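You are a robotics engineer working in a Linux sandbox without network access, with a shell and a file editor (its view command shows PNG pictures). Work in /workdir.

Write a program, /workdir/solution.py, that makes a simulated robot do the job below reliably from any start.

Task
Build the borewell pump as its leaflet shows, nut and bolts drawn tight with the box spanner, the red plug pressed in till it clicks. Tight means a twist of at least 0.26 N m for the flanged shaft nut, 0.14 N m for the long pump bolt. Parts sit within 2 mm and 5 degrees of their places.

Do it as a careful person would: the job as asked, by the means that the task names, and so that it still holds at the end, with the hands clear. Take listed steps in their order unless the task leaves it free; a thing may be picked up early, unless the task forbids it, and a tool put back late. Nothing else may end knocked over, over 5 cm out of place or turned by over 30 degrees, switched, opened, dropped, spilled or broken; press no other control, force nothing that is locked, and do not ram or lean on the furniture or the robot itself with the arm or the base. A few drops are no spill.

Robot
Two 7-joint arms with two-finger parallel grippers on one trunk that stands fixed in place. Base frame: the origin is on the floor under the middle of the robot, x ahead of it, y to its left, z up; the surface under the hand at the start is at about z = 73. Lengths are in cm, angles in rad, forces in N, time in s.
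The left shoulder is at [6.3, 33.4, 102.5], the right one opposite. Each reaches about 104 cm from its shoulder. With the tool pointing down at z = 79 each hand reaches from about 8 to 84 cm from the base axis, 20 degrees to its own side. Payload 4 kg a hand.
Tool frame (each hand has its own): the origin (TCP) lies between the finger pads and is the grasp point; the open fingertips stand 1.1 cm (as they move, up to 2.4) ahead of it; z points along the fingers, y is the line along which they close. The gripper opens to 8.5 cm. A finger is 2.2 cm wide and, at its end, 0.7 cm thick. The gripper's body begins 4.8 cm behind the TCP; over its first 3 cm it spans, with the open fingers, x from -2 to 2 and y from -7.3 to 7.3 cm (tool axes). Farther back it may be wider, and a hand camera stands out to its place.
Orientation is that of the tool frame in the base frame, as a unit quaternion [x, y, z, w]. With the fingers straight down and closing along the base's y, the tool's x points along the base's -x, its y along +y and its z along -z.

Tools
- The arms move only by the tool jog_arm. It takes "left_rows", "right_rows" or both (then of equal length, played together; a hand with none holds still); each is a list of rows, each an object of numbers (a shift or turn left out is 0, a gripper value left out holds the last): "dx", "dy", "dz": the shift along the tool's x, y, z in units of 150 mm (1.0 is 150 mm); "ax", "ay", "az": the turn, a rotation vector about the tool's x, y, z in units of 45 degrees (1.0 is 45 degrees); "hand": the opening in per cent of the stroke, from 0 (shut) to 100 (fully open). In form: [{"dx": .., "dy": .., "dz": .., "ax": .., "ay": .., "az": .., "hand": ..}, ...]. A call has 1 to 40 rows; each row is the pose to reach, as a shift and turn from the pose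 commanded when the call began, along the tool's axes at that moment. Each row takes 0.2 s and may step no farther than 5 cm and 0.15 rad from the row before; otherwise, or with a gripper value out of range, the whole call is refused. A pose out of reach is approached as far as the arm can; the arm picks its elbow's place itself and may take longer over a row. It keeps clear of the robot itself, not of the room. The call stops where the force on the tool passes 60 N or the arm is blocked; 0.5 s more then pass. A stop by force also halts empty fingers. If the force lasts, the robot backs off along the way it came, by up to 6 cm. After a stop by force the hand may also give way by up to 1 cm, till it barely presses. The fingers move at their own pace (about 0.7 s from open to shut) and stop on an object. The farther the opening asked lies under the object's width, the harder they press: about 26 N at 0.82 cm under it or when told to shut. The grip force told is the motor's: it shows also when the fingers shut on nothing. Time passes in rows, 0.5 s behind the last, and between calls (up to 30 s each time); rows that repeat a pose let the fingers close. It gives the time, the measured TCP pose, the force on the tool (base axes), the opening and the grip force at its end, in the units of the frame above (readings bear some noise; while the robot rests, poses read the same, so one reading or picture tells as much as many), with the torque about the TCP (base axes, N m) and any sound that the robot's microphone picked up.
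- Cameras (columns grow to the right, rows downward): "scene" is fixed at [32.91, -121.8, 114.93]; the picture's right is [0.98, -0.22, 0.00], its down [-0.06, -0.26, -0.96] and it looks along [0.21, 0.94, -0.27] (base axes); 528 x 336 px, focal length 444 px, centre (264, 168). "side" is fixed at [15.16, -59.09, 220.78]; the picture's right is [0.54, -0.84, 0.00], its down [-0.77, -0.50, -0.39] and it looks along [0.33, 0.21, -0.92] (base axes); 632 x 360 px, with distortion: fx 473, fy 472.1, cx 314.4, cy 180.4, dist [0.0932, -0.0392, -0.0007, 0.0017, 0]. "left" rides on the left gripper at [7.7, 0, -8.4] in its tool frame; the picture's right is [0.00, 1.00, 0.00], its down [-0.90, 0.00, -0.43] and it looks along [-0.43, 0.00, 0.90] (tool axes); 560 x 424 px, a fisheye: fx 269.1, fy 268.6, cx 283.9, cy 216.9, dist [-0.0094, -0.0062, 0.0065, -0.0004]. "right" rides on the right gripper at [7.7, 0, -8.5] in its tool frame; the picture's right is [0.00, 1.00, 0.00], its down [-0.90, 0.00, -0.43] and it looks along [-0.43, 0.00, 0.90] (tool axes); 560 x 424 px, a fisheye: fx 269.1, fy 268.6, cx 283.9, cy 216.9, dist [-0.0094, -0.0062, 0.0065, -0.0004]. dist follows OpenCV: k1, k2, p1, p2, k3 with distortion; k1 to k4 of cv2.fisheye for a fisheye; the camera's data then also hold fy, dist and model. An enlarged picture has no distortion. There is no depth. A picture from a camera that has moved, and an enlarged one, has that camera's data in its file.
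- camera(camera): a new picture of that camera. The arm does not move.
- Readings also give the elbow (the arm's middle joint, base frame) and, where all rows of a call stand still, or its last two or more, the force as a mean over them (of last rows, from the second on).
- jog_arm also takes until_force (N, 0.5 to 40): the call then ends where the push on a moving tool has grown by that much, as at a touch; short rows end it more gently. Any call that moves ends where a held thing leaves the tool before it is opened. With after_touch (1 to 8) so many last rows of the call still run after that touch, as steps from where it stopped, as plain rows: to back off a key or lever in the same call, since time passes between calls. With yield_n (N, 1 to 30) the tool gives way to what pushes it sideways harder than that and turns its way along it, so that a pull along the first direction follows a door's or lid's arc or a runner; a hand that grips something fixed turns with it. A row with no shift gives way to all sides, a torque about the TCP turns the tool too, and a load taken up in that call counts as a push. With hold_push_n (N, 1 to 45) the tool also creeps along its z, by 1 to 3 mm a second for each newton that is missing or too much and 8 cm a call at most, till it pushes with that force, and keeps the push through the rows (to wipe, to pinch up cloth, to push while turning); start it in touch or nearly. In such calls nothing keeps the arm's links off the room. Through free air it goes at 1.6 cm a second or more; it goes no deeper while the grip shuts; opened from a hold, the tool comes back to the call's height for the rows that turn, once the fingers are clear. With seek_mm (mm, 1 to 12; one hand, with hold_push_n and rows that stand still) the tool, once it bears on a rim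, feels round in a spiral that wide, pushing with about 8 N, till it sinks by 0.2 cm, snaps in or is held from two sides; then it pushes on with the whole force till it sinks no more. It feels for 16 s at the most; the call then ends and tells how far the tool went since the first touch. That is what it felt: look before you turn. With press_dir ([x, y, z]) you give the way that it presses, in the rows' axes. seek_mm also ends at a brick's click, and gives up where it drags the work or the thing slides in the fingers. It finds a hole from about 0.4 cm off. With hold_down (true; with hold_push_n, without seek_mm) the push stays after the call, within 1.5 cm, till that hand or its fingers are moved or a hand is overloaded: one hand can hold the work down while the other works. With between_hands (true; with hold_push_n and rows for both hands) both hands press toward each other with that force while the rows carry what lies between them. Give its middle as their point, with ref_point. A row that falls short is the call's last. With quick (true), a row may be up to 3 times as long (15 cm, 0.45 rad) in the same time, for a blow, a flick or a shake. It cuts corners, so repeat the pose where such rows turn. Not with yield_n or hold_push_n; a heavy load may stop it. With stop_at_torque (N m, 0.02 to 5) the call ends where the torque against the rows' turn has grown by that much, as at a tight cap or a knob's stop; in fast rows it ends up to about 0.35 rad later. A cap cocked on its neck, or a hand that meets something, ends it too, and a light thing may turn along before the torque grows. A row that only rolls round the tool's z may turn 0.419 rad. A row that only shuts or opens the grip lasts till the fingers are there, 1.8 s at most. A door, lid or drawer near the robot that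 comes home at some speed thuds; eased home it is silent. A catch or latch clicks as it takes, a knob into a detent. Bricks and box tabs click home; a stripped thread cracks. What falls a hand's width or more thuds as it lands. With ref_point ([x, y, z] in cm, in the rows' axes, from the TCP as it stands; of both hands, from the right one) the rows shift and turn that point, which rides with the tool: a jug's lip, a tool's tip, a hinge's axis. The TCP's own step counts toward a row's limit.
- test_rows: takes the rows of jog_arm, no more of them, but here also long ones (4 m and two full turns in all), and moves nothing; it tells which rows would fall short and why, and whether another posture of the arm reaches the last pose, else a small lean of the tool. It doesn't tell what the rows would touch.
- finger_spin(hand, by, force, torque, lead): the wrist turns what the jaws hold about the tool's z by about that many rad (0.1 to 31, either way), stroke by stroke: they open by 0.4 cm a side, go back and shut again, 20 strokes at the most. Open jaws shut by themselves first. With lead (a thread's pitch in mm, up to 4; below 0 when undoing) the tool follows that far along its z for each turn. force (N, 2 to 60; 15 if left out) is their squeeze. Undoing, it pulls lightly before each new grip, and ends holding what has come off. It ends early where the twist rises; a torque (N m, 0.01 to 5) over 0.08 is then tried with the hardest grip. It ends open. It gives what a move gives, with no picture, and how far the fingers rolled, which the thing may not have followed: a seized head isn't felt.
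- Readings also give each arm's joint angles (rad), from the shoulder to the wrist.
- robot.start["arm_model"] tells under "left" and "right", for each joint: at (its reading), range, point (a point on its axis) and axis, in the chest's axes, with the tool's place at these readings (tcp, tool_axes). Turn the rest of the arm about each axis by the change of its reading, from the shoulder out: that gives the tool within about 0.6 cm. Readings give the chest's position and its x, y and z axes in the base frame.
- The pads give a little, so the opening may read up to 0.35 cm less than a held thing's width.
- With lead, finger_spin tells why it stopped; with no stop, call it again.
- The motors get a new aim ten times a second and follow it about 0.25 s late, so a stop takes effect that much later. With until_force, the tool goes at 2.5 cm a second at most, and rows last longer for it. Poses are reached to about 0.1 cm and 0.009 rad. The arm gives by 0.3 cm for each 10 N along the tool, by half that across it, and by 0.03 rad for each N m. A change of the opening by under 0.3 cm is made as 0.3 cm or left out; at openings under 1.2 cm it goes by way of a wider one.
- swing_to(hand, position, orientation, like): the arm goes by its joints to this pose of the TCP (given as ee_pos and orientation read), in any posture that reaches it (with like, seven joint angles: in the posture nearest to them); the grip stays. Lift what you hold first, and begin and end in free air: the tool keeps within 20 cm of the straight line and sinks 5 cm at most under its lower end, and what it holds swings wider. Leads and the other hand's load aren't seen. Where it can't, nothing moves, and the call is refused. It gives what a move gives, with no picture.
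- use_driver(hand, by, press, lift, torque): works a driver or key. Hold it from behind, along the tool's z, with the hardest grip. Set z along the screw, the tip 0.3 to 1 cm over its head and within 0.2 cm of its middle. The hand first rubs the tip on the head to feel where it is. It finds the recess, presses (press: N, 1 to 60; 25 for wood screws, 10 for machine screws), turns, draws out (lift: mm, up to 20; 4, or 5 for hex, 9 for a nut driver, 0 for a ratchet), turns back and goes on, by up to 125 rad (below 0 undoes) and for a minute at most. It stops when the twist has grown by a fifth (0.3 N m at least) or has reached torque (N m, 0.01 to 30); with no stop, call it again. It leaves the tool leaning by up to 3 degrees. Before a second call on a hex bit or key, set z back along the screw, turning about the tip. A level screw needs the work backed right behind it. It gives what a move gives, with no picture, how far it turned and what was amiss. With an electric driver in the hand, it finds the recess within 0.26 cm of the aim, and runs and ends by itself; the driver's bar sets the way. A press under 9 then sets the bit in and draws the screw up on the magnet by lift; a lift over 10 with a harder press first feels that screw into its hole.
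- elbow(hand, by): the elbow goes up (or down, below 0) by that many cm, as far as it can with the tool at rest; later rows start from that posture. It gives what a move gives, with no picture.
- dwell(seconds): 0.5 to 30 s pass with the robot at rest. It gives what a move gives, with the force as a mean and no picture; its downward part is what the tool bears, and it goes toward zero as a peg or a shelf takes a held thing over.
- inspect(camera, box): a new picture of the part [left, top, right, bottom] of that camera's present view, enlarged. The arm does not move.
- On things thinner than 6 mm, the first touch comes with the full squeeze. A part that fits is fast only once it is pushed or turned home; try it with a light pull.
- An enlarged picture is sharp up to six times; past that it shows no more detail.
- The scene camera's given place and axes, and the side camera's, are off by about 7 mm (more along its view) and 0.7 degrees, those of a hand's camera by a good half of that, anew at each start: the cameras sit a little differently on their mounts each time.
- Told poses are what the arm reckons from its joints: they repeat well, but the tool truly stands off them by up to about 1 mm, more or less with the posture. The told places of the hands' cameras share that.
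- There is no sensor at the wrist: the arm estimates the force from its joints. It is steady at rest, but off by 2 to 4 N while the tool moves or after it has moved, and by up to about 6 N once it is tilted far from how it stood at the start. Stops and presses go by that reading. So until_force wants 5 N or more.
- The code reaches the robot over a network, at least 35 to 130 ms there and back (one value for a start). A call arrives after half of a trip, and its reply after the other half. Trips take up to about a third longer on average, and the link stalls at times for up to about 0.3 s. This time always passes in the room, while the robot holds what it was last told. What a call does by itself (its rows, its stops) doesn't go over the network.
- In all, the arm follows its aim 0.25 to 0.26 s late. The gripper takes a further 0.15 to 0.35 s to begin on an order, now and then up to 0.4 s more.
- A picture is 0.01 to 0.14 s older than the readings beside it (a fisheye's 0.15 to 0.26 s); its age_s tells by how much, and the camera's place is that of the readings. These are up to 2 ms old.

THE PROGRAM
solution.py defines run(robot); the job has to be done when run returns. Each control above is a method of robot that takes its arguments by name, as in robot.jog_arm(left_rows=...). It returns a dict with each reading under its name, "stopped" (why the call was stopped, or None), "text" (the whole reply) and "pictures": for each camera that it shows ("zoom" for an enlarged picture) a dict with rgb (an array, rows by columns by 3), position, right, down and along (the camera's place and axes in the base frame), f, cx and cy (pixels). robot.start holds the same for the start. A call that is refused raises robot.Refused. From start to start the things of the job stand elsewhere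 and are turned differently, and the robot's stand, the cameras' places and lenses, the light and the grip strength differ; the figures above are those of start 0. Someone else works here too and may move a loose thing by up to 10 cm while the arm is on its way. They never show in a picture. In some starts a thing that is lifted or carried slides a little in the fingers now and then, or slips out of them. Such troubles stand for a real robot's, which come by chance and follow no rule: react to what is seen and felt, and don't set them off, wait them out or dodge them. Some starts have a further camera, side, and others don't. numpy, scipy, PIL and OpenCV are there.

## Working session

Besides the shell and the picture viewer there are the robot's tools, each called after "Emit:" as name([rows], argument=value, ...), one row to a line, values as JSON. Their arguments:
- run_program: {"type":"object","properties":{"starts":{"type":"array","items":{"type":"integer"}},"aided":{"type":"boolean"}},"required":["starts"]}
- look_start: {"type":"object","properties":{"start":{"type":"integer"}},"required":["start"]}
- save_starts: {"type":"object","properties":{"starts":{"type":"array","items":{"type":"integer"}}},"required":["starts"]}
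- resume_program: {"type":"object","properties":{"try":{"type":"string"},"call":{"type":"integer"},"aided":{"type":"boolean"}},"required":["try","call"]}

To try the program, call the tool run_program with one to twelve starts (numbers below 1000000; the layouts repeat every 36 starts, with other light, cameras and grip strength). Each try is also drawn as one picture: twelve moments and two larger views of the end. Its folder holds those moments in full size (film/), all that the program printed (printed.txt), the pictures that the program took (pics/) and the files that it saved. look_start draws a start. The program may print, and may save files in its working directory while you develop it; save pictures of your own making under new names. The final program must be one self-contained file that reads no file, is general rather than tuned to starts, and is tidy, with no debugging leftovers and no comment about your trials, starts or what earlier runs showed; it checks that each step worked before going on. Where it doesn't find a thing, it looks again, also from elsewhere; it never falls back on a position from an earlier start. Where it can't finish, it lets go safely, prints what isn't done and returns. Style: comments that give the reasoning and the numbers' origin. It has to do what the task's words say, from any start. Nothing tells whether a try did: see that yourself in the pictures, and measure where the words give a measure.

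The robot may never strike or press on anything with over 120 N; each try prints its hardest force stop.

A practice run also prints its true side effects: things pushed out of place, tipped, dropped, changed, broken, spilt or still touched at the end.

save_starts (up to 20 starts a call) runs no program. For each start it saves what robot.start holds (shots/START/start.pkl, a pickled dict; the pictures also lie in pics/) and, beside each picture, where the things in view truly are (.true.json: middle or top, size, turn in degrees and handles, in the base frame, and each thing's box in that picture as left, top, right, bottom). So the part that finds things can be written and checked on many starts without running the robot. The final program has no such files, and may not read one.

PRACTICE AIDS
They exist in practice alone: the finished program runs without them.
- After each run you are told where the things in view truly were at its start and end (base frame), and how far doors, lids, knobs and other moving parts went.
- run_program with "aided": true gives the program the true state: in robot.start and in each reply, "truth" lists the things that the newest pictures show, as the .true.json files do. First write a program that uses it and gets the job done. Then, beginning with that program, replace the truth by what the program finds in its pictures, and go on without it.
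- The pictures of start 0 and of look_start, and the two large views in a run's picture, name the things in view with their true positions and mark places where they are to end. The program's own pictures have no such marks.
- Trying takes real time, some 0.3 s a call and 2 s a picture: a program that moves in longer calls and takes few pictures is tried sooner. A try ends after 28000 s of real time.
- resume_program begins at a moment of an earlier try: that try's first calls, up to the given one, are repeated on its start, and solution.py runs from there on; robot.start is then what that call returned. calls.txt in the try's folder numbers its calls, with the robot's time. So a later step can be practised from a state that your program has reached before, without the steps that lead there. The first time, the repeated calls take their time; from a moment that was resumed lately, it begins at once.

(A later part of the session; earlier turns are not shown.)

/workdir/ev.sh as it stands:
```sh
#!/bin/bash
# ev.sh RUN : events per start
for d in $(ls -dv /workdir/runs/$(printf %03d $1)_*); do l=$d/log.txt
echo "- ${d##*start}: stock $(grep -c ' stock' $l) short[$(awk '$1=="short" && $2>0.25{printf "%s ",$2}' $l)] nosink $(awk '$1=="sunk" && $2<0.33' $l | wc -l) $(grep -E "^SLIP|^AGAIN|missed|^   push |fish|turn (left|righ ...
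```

```bash
cd /workdir && ./ev.sh 66
```

```text
- 48: stock 2 short[2.65 2.71 ] nosink 0  missed 0.27 ;
- 49: stock 2 short[2.75 2.61 ] nosink 0 
- 50: stock 2 short[2.72 ] nosink 0 
- 51: stock 3 short[] nosink 0 SLIP spanner; turn right spanner 135 -> 90; turn right spanner 90 -> 0;SLIP bolt;
- 52: stock 28 short[] nosink 0 SLIP impeller; turn left impeller 0 -> 0; turn right impeller 89 -> 89; missed 3.6 ; turn right impeller 89 -> 0; turn right impeller 90 -> 0; missed 3.6 ;AGAIN ~~~~~~~^^; turn right impeller 89 -> 89; missed 3.56 ; turn right impeller 89 -> 0; turn right impeller 90 -> 90; turn right impeller 91 -> 0; missed 3.63 ; turn right impeller 89 -> 89; turn right impeller 91 -> 0; missed 3.63 ;AGAIN ~~~~
- 53: stock 1 short[2.74 ] nosink 0 
- 54: stock 1 short[] nosink 0 
- 55: stock 2 short[2.68 14.04 13.47 13.27 13.28 13.33 13.42 13.11 13.39 ] nosink 0 AGAIN Traceback (most recent call last):;AGAIN Traceback (most recent call last):;AGAIN Traceback (most recent call last):;AGAIN Traceback (most recent call last):;Stopped: the thread does not take. Not done: run the second bolt down, tighten the first bolt, tighten the second bolt, spanner back after the bolts, plug, press the plug.;
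- 56: stock 1 short[] nosink 1 
- 57: stock 1 short[] nosink 0  turn left impeller 0 -> 0;
- 58: stock 1 short[3.57 3.53 3.49 3.49 3.43 ] nosink 0  turn left impeller 0 -> 0;
- 59: stock 2 short[2.60 ] nosink 0  turn left sleeve 0 -> 0;
```

```bash
cd /workdir; ls; wc -l src/*.py; cat lg.sh; cat ev.sh
```

```text
arm.py
dbg.py
dev.py
ends.py
ev.sh
ex1.py
ex10.py
ex11.py
ex12.py
ex13.py
ex14.py
ex15.py
ex16.py
ex17.py
ex2.py
ex3.py
ex4.py
ex5.py
ex6.py
ex7.py
ex8.py
ex9.py
fin.sh
fix3.npy
lg.sh
lib0.py
m1.py
m2.py
mk.sh
mos.py
ov.py
ovs.sh
pics
pre1.py
rect.py
rs.sh
runs
sheet.py
shots
solution.py
src
src_old
src_old2
src_old3
src_old4
src_old5
src_old6
src_old7
src_old8
src_old9
start0
sub.py
t1.py
t10.py
t11.py
t12.py
t13.py
t14.py
t15.py
t16.py
t17.py
t2.py
t3.py
t4.py
t5.py
t6.py
t7.py
t8.py
t9.py
tw.py
v
   115 src/a_head.py
   321 src/b_vision.py
   194 src/c_shapes.py
   171 src/d_hand.py
    34 src/e_calib.py
   198 src/f_survey.py
    92 src/g_room.py
   192 src/h_arm.py
   186 src/h_picker.py
   174 src/i_finder.py
   237 src/i_fitter.py
   288 src/j_build.py
    12 src/k_run.py
  2214 total
#!/bin/bash
d=$(ls -d /workdir/runs/$(printf %03d ${1%%.*})_*$( [[ $1 == *.* ]] && echo start${1##*.}) | head -1); shift
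sed -E 's/ sd .*//; s/ +/ /g; s/\[ /[/g; s/ \]/]/g; s/ -?0\. / 0 /g; s/ -?0\. / 0 /g; s/ -?0\.\]/ 0]/' $d/log.txt | sed -E 's/; the commanded pose now[^F]*//; s/\{.hand.: .right.*\} \|//; s/stopped in row ([0-9]+) .right hand.:/STOP r\1/; s/the force on the tool changed by as much as was asked/force /; s/, .press_dir.[^}]*//' | cut -c1-${W:-330} | grep -E "${1:-.}" | tail -${2:-60}
#!/bin/bash
# ev.sh RUN : events per start
for d in $(ls -dv /workdir/runs/$(printf %03d $1)_*); do l=$d/log.txt
echo "- ${d##*start}: stock $(grep -c ' stock' $l) short[$(awk '$1=="short" && $2>0.25{printf "%s ",$2}' $l)] nosink $(awk '$1=="sunk" && $2<0.33' $l | wc -l) $(grep -E "^SLIP|^AGAIN|missed|^   push |fish|turn (left|right)|Stopped|Traceback" $l | sed -E 's/ keeps slipping.*//; s/ +/ /g; s/ lean .*//; s/\[.*//; s/SLIP the/SLIP/; s/ tilt//' | tr '\n' ';' | cut -c1-400)"; done
```

```bash
cd /workdir; cat src/a_head.py src/h_arm.py src/h_picker.py
```

```text
"""Builds the borewell pump of the leaflet.

The right hand's camera does all the seeing. A round of pictures finds the things by their colours.
Each part is then measured from close by, taken, and measured again in the fingers, in one picture
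with the place that it goes to; it is lowered by feel, and checked where it sits. Nut and bolts are
run down with the fingers and drawn tight with the box spanner. The left arm only brings out parts
that the right one cannot get at. Lengths are in cm, angles in rad unless a comment says degrees.
"""
import contextlib
import itertools
import math

import cv2
import numpy as np
from scipy.ndimage import map_coordinates
from scipy.optimize import least_squares
from scipy.spatial.transform import Rotation

UP = np.array([0.0, 0.0, 1.0])
DEG = math.pi / 180


class Trouble(Exception):
    """A step cannot be done; the text says why."""


class Slipped(Trouble):
    """What the fingers held has left them."""


class Blocked(Trouble):
    """The arm cannot get to a pose; another one may do."""


# ---------------------------------------------------------------- poses

def spin(vector):
    return Rotation.from_rotvec(vector).as_matrix()


def about_z(angle):
    return spin(UP * angle)


def wrap(angle, period=2 * math.pi):
    return (angle + period / 2) % period - period / 2


def unit(v):
    return v / (np.linalg.norm(v, axis=-1, keepdims=True) + 1e-12)


def level(heading):
    return np.array([math.cos(heading), math.sin(heading), 0.0])


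def swing_onto(a, b):
    """The least turn that takes the unit vector a to b."""
    axis = np.cross(a, b)
    if np.linalg.norm(axis) < 1e-9:
        axis = np.cross(a, [0.6, 0.8, 0.0])
    return spin(unit(axis) * math.atan2(np.linalg.norm(np.cross(a, b)), a @ b))


class Pose:
    """A place p and axes R (columns). a @ b chains poses; a(points) maps points out of a."""

    def __init__(self, p, R=None):
        self.p = np.array(p, float)
        self.R = np.eye(3) if R is None else np.array(R, float)

    def __matmul__(self, other):
        return Pose(self.p + self.R @ other.p, self.R @ other.R)

    def __call__(self, points):
        return np.asarray(points, float) @ self.R.T + self.p

    def inv(self):
        return Pose(-self.R.T @ self.p, self.R.T)

    def moved(self, shift):
        return Pose(self.p + shift, self.R)

    def nudged(self, by):
        """Shifted by by[:3] and turned on the spot by the rotation vector by[3:]."""
        return Pose(self.p + by[:3], spin(by[3:]) @ self.R)

    def beyond(self, other):
        """The shift and turn that nudge the other pose onto this one."""
        return np.r_[self.p - other.p, Rotation.from_matrix(self.R @ other.R.T).as_rotvec()]

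    def turned(self, R, pivot):
        return Pose(pivot + R @ (self.p - pivot), R @ self.R)

    @property
    def yaw(self):
        return math.atan2(self.R[1, 0], self.R[0, 0])

    @property
    def tilt(self):
        return math.acos(np.clip(self.R[2, 2], -1, 1))


def hand_axes(heading, lean):
    """Tool axes with the camera's side toward `heading` and the fingers leaning that way."""
    out = level(heading)
    x = out * math.cos(lean) + UP * math.sin(lean)
    z = out * math.sin(lean) - UP * math.cos(lean)
    return np.column_stack([x, np.cross(z, x), z])


def fingertip(opening):
    """How far the fingertips stand ahead of the TCP: they swing on links 5.7 cm long, from
    1.1 cm when open to 2.4 cm when shut."""
    return math.sqrt(5.715 ** 2 - (min(opening, 8.5) / 2 - 0.56) ** 2) - 3.26


# ---------------------------------------------------------------- moving among the things

EASY = 60 * DEG  # Turned so far from straight out, a leaning hand keeps the wrist clear of its limits.
HOVER = 6.0  # The hand looks at a thing from this far over its grasp.
ABOUT = 125 * DEG  # A hand that leans away from its camera is turned so far; then the arm has reach to spare.


class Arm(Hand):
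    """A hand that finds its way through the room, with or without a load."""

    def __init__(self, robot, side, room):
        super().__init__(robot, side)
        self.room = room
        self.load = None  # What the fingers hold, with its pose in the tool frame.
        self.taken = None  # The same thing as it stood before it was picked up.
        self.held = 0.0  # The jaws' opening on it.
        self.shunned = []  # Poses that have just failed.

    def body(self, pose, points):
        """The given points of the tool, and the underside of the forearm, at this pose."""
        wrist = pose.p - WRIST * pose.R[:, 2]
        line = wrist + np.outer(np.arange(0, FOREARM, 1.2), unit(self.shoulder - wrist))
        across = unit(np.cross(self.shoulder - wrist, UP))
        return np.vstack([pose(points)] + [line + 4 * side * across - 5.5 * UP for side in (-1, 0, 1)])

    def awkward(self, pose):
        """A cost for the arm's posture at a pose; infinite out of reach."""
        bend = self.bend(pose)
        if bend is None:
            return math.inf
        turn = (self.heading(pose) - self.bearing(pose.p)) * self.inward
        easy = EASY if pose.R[2, 0] > -0.15 else ABOUT
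        failures = sum(math.dist(pose.p, other.p) < 8 and (pose.R * other.R).sum() > 2.85 for other in self.shunned)
        return abs(turn - easy) + 5 * max(0.4 - bend, 0) + 10 * max(abs(turn) - easy - 35 * DEG, 0) + 6 * failures

    def station(self, bearing, distance, height=35.0):
        """The tool pose for a picture straight down, from a place given from the shoulder."""
        eye = self.shoulder + distance * level(bearing)
        return self.aimed(np.r_[eye[:2], self.room.table + height], bearing + EASY * self.inward)

    def facing(self, point, distance, turn, lean):
        """The tool pose whose camera has a point in the middle of its picture, this far off."""
        R = hand_axes(self.bearing(point) + turn * self.inward, lean)
        return Pose(point - R @ self.mount([0, 0, distance]), R)

    def vantages(self, thing, point, distance):
        """Two tool poses with a free view of a thing: one as steep and close as can be, and one
        that sees it from some 40 degrees off that, for a long thing to its side."""
        tops, points, free = self.room.heights(1.0, 1.0, None if thing.kind in LONG else thing), hand_skin(STROKE), []
        for extra, lean, turn in itertools.product((0, 5, 12, 22), (25, 40, 55, 70, -10), range(-90, 121, 30)):
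            pose = self.facing(point, distance + extra, turn * DEG, lean * DEG)
            if self.awkward(pose) < 4 and self.room.shortfall(tops, self.body(pose, points)) <= 0:
                ray = pose.R @ self.mount.R[:, 2]
                hidden = self.room.shortfall(tops, point - np.outer(np.arange(3, distance, 0.5), ray)) > 0
                free.append((extra + 2 * self.awkward(pose) + 30 * hidden, ray, pose))
        if not free:
            raise Blocked(f'the {thing.kind.name} lies where the camera cannot go')
        _, steep, first = min(free, key=lambda way: way[0] + 20 * math.acos(min(-way[1][2], 1)))
        length = thing.pose.R[:, 2] * (thing.kind in LONG)
        return first, min(free, key=lambda way: way[0] + 60 * abs(way[1] @ steep - math.cos(40 * DEG))
                          + 20 * abs((way[1] - steep) @ length))[2]

    @property
    def berth(self):
        """A pose out to the arm's own side, clear of the work and of the other arm."""
        return self.station(-20 * DEG * self.inward, 45, 42)

    def route(self, start, goal, opening, load, but=None, test=None):
        """Poses from start to goal that keep 1.5 cm from everything `but` one thing, and pass over
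        the tallest loose part anywhere, since these may have been moved. None if they are not
        well within reach, or fail the given test of that."""
        points = hand_skin(opening)
        if load is not None:
            points = np.vstack([points, load.hull])
        # Where the straight way is out of reach, it bows in toward the shoulder or backs out
        # toward the wrist; as a last resort it passes things closely, and slowly.
        bows = [(0, 0), (6, 0), (12, 0), (20, 0), (0, 12), (0, 20)]
        maps = {margin: self.room.heights(margin, HEAD.height + 1.2, but) for margin in (1.5, 0.4)}
        for (margin, tops), (inward, back) in itertools.product(maps.items(), bows):
            corners = [start, *(end.moved(-inward * level(self.bearing(end.p)) - back * end.R[:, 2] * [1, 1, 0])
                                for end in (start, goal) if inward or back), goal]
            line = [start] + [pose for a, b in zip(corners, corners[1:]) for pose in self.glide(a, b, 2.0)]
            need = np.array([pose.p[2] + self.room.shortfall(tops, self.body(pose, points)) for pose in line])
            # A load stays as low as it may, so that it has not far to fall.
            need = np.maximum(need, [pose.p[2] for pose in line] if load is None else min(start.p[2], goal.p[2]))
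            need = np.maximum(need, np.maximum(np.r_[need[1:], 0], np.r_[0, need[:-1]]))
            need[0], need[-1] = max(need[0], start.p[2]), max(need[-1], goal.p[2])
            need = np.minimum(np.maximum.accumulate(need), np.maximum.accumulate(need[::-1])[::-1])
            stops = [start] + [pose.moved((z - pose.p[2]) * UP) for pose, z in zip(line, need)] + [goal]
            if test(stops) if test else all(self.bend(pose) is not None for pose in stops[1:]):
                # The repeated poses at both ends let the lagging arm finish rising before it sets off.
                return [pose for a, b in zip(stops, stops[1:])
                        for pose in self.glide(a, b, 1 + margin) + [b] * (a is start or b is stops[-2])]
        return None

    def aloft(self, pose):
        """The pose brought high up and out to the arm's own side, with the same axes toward the arm."""
        bearing = -30 * DEG * self.inward
        R = about_z(bearing - self.bearing(pose.p)) @ pose.R
        for distance in (50, 44, 38, 32):
            place = self.shoulder + distance * level(bearing) + WRIST * R[:, 2]
            high = Pose([*place[:2], self.room.table + 33], R)
            if self.bend(high):
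                return high
        return self.berth

    def unwind(self, goal):
        """Over many moves the arm lets its elbow sink to one side or its wrist flip over, till
        joints run to their ends. High over everything it swings back to a plain posture."""
        self.carry(self.route(self.pose, self.aloft(self.pose), self.width, self.load) or [])
        if self.pose.p[2] > self.room.table + 28:
            self.swing(self.posture(self.aloft(goal), self.posture(goal)))

    @property
    def wound(self):
        """Whether the arm has drifted far from the plain posture for its pose."""
        _, shoulder, elbow, _, roll, bend, _ = self.joints
        odd = shoulder < -0.1 or abs(elbow) > 1.3 or abs(roll) > 1.9 or bend < 0
        return odd and np.abs(self.posture(self.pose) - self.joints).max() > 1.0

    def travel(self, goal, opening=None):
        """Goes to a pose by a clear way, in a posture that can also go on down from there."""
        for onward in ([goal.moved(-HOVER * UP)], [], [], []):
            way = self.pose, goal, max(self.width, opening or 0), self.load
            poses = self.route(*way) or self.route(*way, test=self.reaches)
            if poses is None:
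                break
            if not self.reaches(poses + onward):
                self.unwind(goal)
            elif not self.carry(poses, opening):
                self.ease(self.pose.moved(4 * UP), 1.0)
            elif onward and self.load is None and self.wound:
                print('   wound', self.joints.round(2))  # DBG
                self.unwind(goal)
            else:
                return
        self.shunned.append(goal)
        raise Blocked('there is no clear way for the arm')

    def carry(self, poses, opening=None, **options):
        """Plays the poses, and notices when the jaws close in on where the load was."""
        arrived = self.follow(poses, opening, **options)
        if self.load is not None and (self.said('left the tool') or self.width < self.held - min(0.5, self.held / 2)):
            self.load, self.taken.begun = None, True
            self.room.dropped.add(self.taken.kind)
            self.room.things.append(self.taken)  # The first place to look for it is where it came from.
            raise Slipped(f'the {self.taken.kind.name} keeps slipping out of the fingers')
        return arrived

    def ease(self, goal, step=0.3, **options):
        return self.carry(self.glide(self.pose, goal, step), **options)

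    def delivery(self, held, target, period):
        """The easiest tool pose that brings a held thing to its target, or to one that looks the same."""
        poses = [target @ Pose([0, 0, 0], about_z(turn)) @ held.inv()
                 for turn in np.arange(0, 2 * math.pi - 0.01, period or 5 * DEG)]
        return min(poses, key=self.awkward)

    def upright(self, target, period):
        """The tool pose that puts the load at the target, with the least turn about its axis
        that makes the two agree but for multiples of `period`."""
        pose = self.pose @ self.load.pose
        turn = (target.inv() @ Pose(pose.p, swing_onto(pose.R[:, 2], UP) @ pose.R)).yaw
        if period:
            turn -= wrap(turn, period)
        return target @ Pose([0, 0, 0], about_z(turn)) @ self.load.pose.inv()

    def lower(self, goal, force=10):
        """Brings the load over its goal and down, till it touches; gives how far it is short."""
        load = self.load.pose
        self.ease(goal.moved(((self.pose @ load).p[2] - (goal @ load).p[2]) * UP), 1.0)
        self.ease(goal, until_force=force)
        print('   short %.2f' % ((self.measured @ load).p[2] - (goal @ load).p[2]), self.force)  # DBG
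        return (self.measured @ load).p[2] - (goal @ load).p[2]

    def caught(self):
        """A light pull tells whether the load has taken on its thread; the arm gives 2 mm at 7 N."""
        start = self.pose
        free = self.ease(start.moved(0.45 * UP), 0.1, until_force=7)
        print('   pull', free, self.force, self.measured.p[2] - start.p[2])  # DBG
        if not free:
            self.ease(start)
        return not free

    def let_go(self, place, **state):
        """Opens the jaws round the load, which now stands at this place."""
        kind, self.load = self.load.kind, None
        self.grip(kind.width + 0.55 if kind in (WASHER, BOLT) else self.held + 1.0)  # These two have walls close by.
        self.room.things.append(Thing(kind, place, **state))
        return self.room.things[-1]


# ---------------------------------------------------------------- taking hold of things

SIDEWAYS = np.arange(-45, 61, 5) * DEG  # The leans at which the hand clears the table.


def grasp_at(thing, heading, lean):
    """The tool pose whose pads take the thing, their lowest corners at its `floor` height."""
    R, floor = swing_onto(UP, thing.pose.R[:, 2]) @ hand_axes(heading, lean), thing.kind.floor
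    back = np.clip(1.3 * math.sin(lean), -0.65, 0.65)  # Leaning pads hold more of a low wall near their lower edge.
    if thing.kind is WASHER and not thing.perched:  # Off its peg, only the pads' very ends get at it.
        floor, back = 0.15, 0.85 * np.sign(lean)
    point = thing.pose([0, 0, floor + (1.1 - abs(back)) * abs(math.sin(lean))])
    return Pose(point - R @ [-back, 0, fingertip(thing.kind.width)], R)


def next_tilts(thing):
    """One grasp tilts a thing by 100 degrees at the most, so one that is upside down goes by
    way of its side. The squat ones right themselves from 30 degrees."""
    return np.array([90] if thing.pose.tilt > 140 * DEG else [0] if thing.kind in LONG else [0, 15, 30]) * DEG


class Picker(Arm):
    """An arm that picks things up, stands them upright and pushes them along."""

    def grasps(self, thing, leans):
        """The clear grasps of an upright thing, each with its cost; the first leans are best."""
        kind, points, found = thing.kind, grasp_skin(thing.kind.width), []
        least = 0.15
        if kind is WASHER and not thing.perched:  # It may lie on the tray, which the fingertips then have to brush.
            leans, least = (0, 10, -10, 20, -20, 30), -0.1
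        maps = [self.room.heights(least, -0.6, thing, brush=0.45 * (kind is BOLT)),
                *(self.room.heights(margin, -0.6, thing) for margin in (0.5, 1.0, 2.0))]
        if kind in (NUT, SPANNER):  # The pads go on two flats.
            headings = thing.pose.yaw + np.arange(0, 6.2, kind.period)
        else:
            headings = self.bearing(thing.pose.p) + np.arange(-160, 161, 10) * DEG
        for (rank, lean), heading in itertools.product(enumerate(leans), headings):
            grasp = grasp_at(thing, heading, lean * DEG)
            cost = (self.awkward(grasp) + self.awkward(grasp.moved(HOVER * UP))) / 2 + 0.5 * rank
            if cost < math.inf:
                tight = sum(self.room.shortfall(tops, self.body(grasp, points)) > 0 for tops in maps)
                if tight < len(maps):
                    found.append((cost + 0.4 * tight ** 2, grasp))
        return sorted(found, key=lambda way: way[0])

    def can_carry(self, thing, grasp, width, goal):
        """Whether there are ways to the grasp, and on from there with the thing."""
        return (self.route(grasp, goal, width, Thing(thing.kind, grasp.inv() @ thing.pose), thing)
                and self.route(self.berth, grasp.moved(HOVER * UP), width + GAPE, None, thing))

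    def plan_grasp(self, thing, leans, target):
        """The best grasp from which the thing can be brought to the target, or None."""
        kind, plans = thing.kind, self.grasps(thing, leans)

        def delivery(grasp):
            return self.delivery(grasp.inv() @ thing.pose, target, kind.period)

        if kind is HEAD:  # Its lugs leave only two ways to set it down.
            plans.sort(key=lambda plan: plan[0] + self.awkward(delivery(plan[1])))
        for cost, grasp in plans[:20]:
            if self.can_carry(thing, grasp, kind.width, delivery(grasp)):
                print('   plan', kind.name, 'cost %.1f lean %.0f turn %.0f' % (cost, math.asin(grasp.R[2, 0]) / DEG, (self.heading(grasp) - self.bearing(grasp.p)) / DEG))  # DBG
                return grasp
        return None

    def holds(self, thing, waists):
        """The clear grasps by which a thing can be moved, each with its width. They close level
        and square to its axis, so that leaning the hand tilts the thing by as much."""
        kind, axis = thing.kind, thing.pose.R[:, 2]
        if not thing.tipped:
            leans = (20, 10, 30, 0, 40, 45, 50, -15, -30, 55, -40)
            return [(grasp, kind.width) for _, grasp in self.grasps(thing, leans)]
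        maps, points = [self.room.heights(margin, 0, thing) for margin in (0.1, 0.6)], thing.pose(kind.points)
        headings = (math.atan2(axis[1], axis[0]) + np.array([0, math.pi]) if abs(axis[2]) < 0.98
                    else thing.pose.yaw + np.arange(0, 360, 15) * DEG)
        swept, found = np.vstack([points - down * UP for down in range(4)]), []
        for z, width in waists:
            waist, fingers = thing.pose([0, 0, z]), grasp_skin(width)
            for heading, lean, share in itertools.product(headings, SIDEWAYS, (1, 0.6)):
                # The waist lies as far within the pads' edges as the ground allows.
                deep = share * min(1.1, (waist[2] - points[:, 2].min() - 0.1) / (math.cos(lean) + abs(math.sin(lean))))
                R = hand_axes(heading, lean)
                grasp = Pose(waist + R @ [(1.1 - deep) * np.clip(3 * lean, -1, 1), 0, deep - fingertip(width)], R)
                cost = self.awkward(grasp) + self.awkward(grasp.moved(HOVER * UP)) + 3 * (1 - share)
                if cost < math.inf and self.room.shortfall(maps[0], self.body(grasp, fingers)) <= 0:
                    x, y, z = grasp.inv()(swept).T  # No wider part of the thing may be in the fingers' way.
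                    if not ((np.abs(x) < 1.2) & (np.abs(y) > width / 2 + 0.25) & (z < fingertip(width) + 0.1)).any():
                        tight = self.room.shortfall(maps[1], self.body(grasp, fingers)) > 0
                        found.append((cost + 5 * tight, grasp, width))
        return [way[1:] for way in sorted(found, key=lambda way: way[0])]

    def tiltings(self, thing, tilts):
        """The ways to bring a thing to one of these tilts: grasp, width and the hand's last lean."""
        # A bolt cannot be stood on the table; it has to come upright in a grip that it can be fitted with.
        for_good = thing.kind is BOLT and 0 in tilts
        holds = self.holds(thing, thing.kind.waists[:1 if for_good else None])
        for tilt in tilts:
            ways = []
            for (grasp, width), sign in itertools.product(holds, (1, -1) if tilt else (1,)):
                out, axis = np.cross(UP, grasp.R[:, 1]), thing.pose.R[:, 2]
                lean = math.asin(grasp.R[2, 0])
                last = lean + wrap(math.atan2(axis @ out, axis[2]) - sign * tilt)
                if SIDEWAYS[0] <= last <= (-20 * DEG if for_good else SIDEWAYS[-1]):
                    # The best grasps come first, but so do leans well within their range.
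                    cost = thing.tipped * max(abs(lean - 0.15), abs(last - 0.15)) + 0.01 * len(ways)
                    ways.append((cost + 0.05 * self.awkward(grasp), grasp, width, last))
            yield from (way[1:] for way in sorted(ways, key=lambda way: way[0])[:12])

    def plan_turn(self, thing, spots):
        """A grasp, its width and the tool pose that sets the thing down on one of these spots:
        upright, or else so that the next grasp gets it on. None if there is no such way."""
        room, kind = self.room, thing.kind
        tops = room.heights(1.5, 0, thing)
        as_it_is = kind.rests[0] * DEG if kind in LONG else thing.pose.tilt
        for grasp, width, lean in self.tiltings(thing, [as_it_is] if kind is BOLT else [*next_tilts(thing), as_it_is]):
            load, fingers, ends = Thing(kind, grasp.inv() @ thing.pose), grasp_skin(width), 0
            for spot, turn in itertools.product(spots, (90, 60, 120, -90, 30, 0)):
                R = hand_axes(self.bearing(spot) + turn * DEG * self.inward, lean)
                laid = Thing(kind, kind.resting(spot + 0.05 * UP, R @ load.pose.R))
                place = laid.pose @ load.pose.inv()
                place = place.moved(max(room.table + 0.15 - place(fingers)[:, 2].min(), 0) * UP)
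                if (ends < 3 and self.awkward(place) < 4
                        and room.shortfall(tops, np.vstack([self.body(place, fingers), laid.hull + UP])) <= 0
                        and (not laid.tipped or any(self.tiltings(laid, next_tilts(laid))))):
                    if self.can_carry(thing, grasp, width, place):
                        print('   turn', self.side, kind.name, 'tilt %.0f -> %.0f' % (thing.pose.tilt / DEG, laid.pose.tilt / DEG), 'lean %.0f -> %.0f' % (math.asin(grasp.R[2, 0]) / DEG, lean / DEG), 'head %.0f' % (self.heading(grasp) / DEG), 'turn', turn, 'at', spot[:2], 'drop %.1f' % ((place @ load.pose).p[2] - laid.pose.p[2]))  # DBG
                        return grasp, width, place
                    ends += 1  # After three places in vain, it is the grasp that leaves no way.
        return None

    def take(self, thing, grasp, width):
        """Goes down to the grasp and shuts the jaws; False if they do not close on the thing."""
        kind = thing.kind
        self.travel(grasp.moved(HOVER * UP), width + GAPE)
        self.move(grasp, 0.5, until_force=10)
        there = math.dist(self.pose.p, grasp.p) < 0.3
        if there and kind in (WASHER, BOLT) and not thing.perched:
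            self.shift(-0.7 * UP, 0.1, until_force=6)  # These are so low that the fingertips have to touch the ground.
        # An opening 0.9 cm under the width gives the full squeeze.
        if there and abs(self.grip(max(width - 0.9, 0)) - width) < 0.3:
            pose = self.pose.inv() @ thing.pose
            self.load = Thing(kind, pose.moved(-pose([0, 0, kind.floor]) * [0, 1, 0]))  # The jaws centre it.
            self.taken, self.held = thing, self.width
            self.room.things.remove(thing)
            return True
        print('   missed', self.width, self.pose.beyond(grasp)[:3])  # DBG
        self.shunned.append(grasp)
        thing.misses += 1
        self.grip(width + GAPE)
        self.shift(HOVER * UP)
        return False

    def set_down(self, place):
        """Stands the load on the table, with the tool at this pose."""
        self.travel(place.moved(UP))
        self.ease(place, until_force=8)
        thing = self.let_go(self.pose @ self.load.pose, loose=True)
        thing.begun, thing.perched = True, thing.kind is SPANNER and not thing.tipped
        self.move(self.pose @ Pose(-HOVER * UP), 1.0)  # Straight back, nothing of it is in the fingers' way.

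    def turn(self, thing, grasp, width, place):
        if self.take(thing, grasp, width):
            self.set_down(place)

    def can_push(self, start, goal, tops):
        """Whether the shut hand has room and reach for this straight push, and for the ways to and from it."""
        if not all((self.bend(pose) or 0) > 0.3 and abs(self.heading(pose) - self.bearing(pose.p)) < 150 * DEG
                   for pose in (start, goal)):
            return False
        way = [start] + self.glide(start, goal, 1.5)
        return (all(self.room.shortfall(tops, self.body(pose, FIST)) <= 0 for pose in way)
                and self.route(self.berth, start, 0, None) and self.route(goal, self.berth, 0, None))

    def push(self, thing, start, shift):
        self.travel(start, 0)
        self.shift(shift, 0.5, until_force=15)
        thing.pose = thing.pose.moved((self.pose.p - start.p - RUN_UP * unit(shift)) * [1, 1, 0])
        thing.begun = True

    def retire(self):
        """Puts back whatever the hand still holds, and goes out of the way."""
        if self.load:
            self.set_down(self.taken.pose @ self.load.pose.inv())
        self.travel(self.berth)
```

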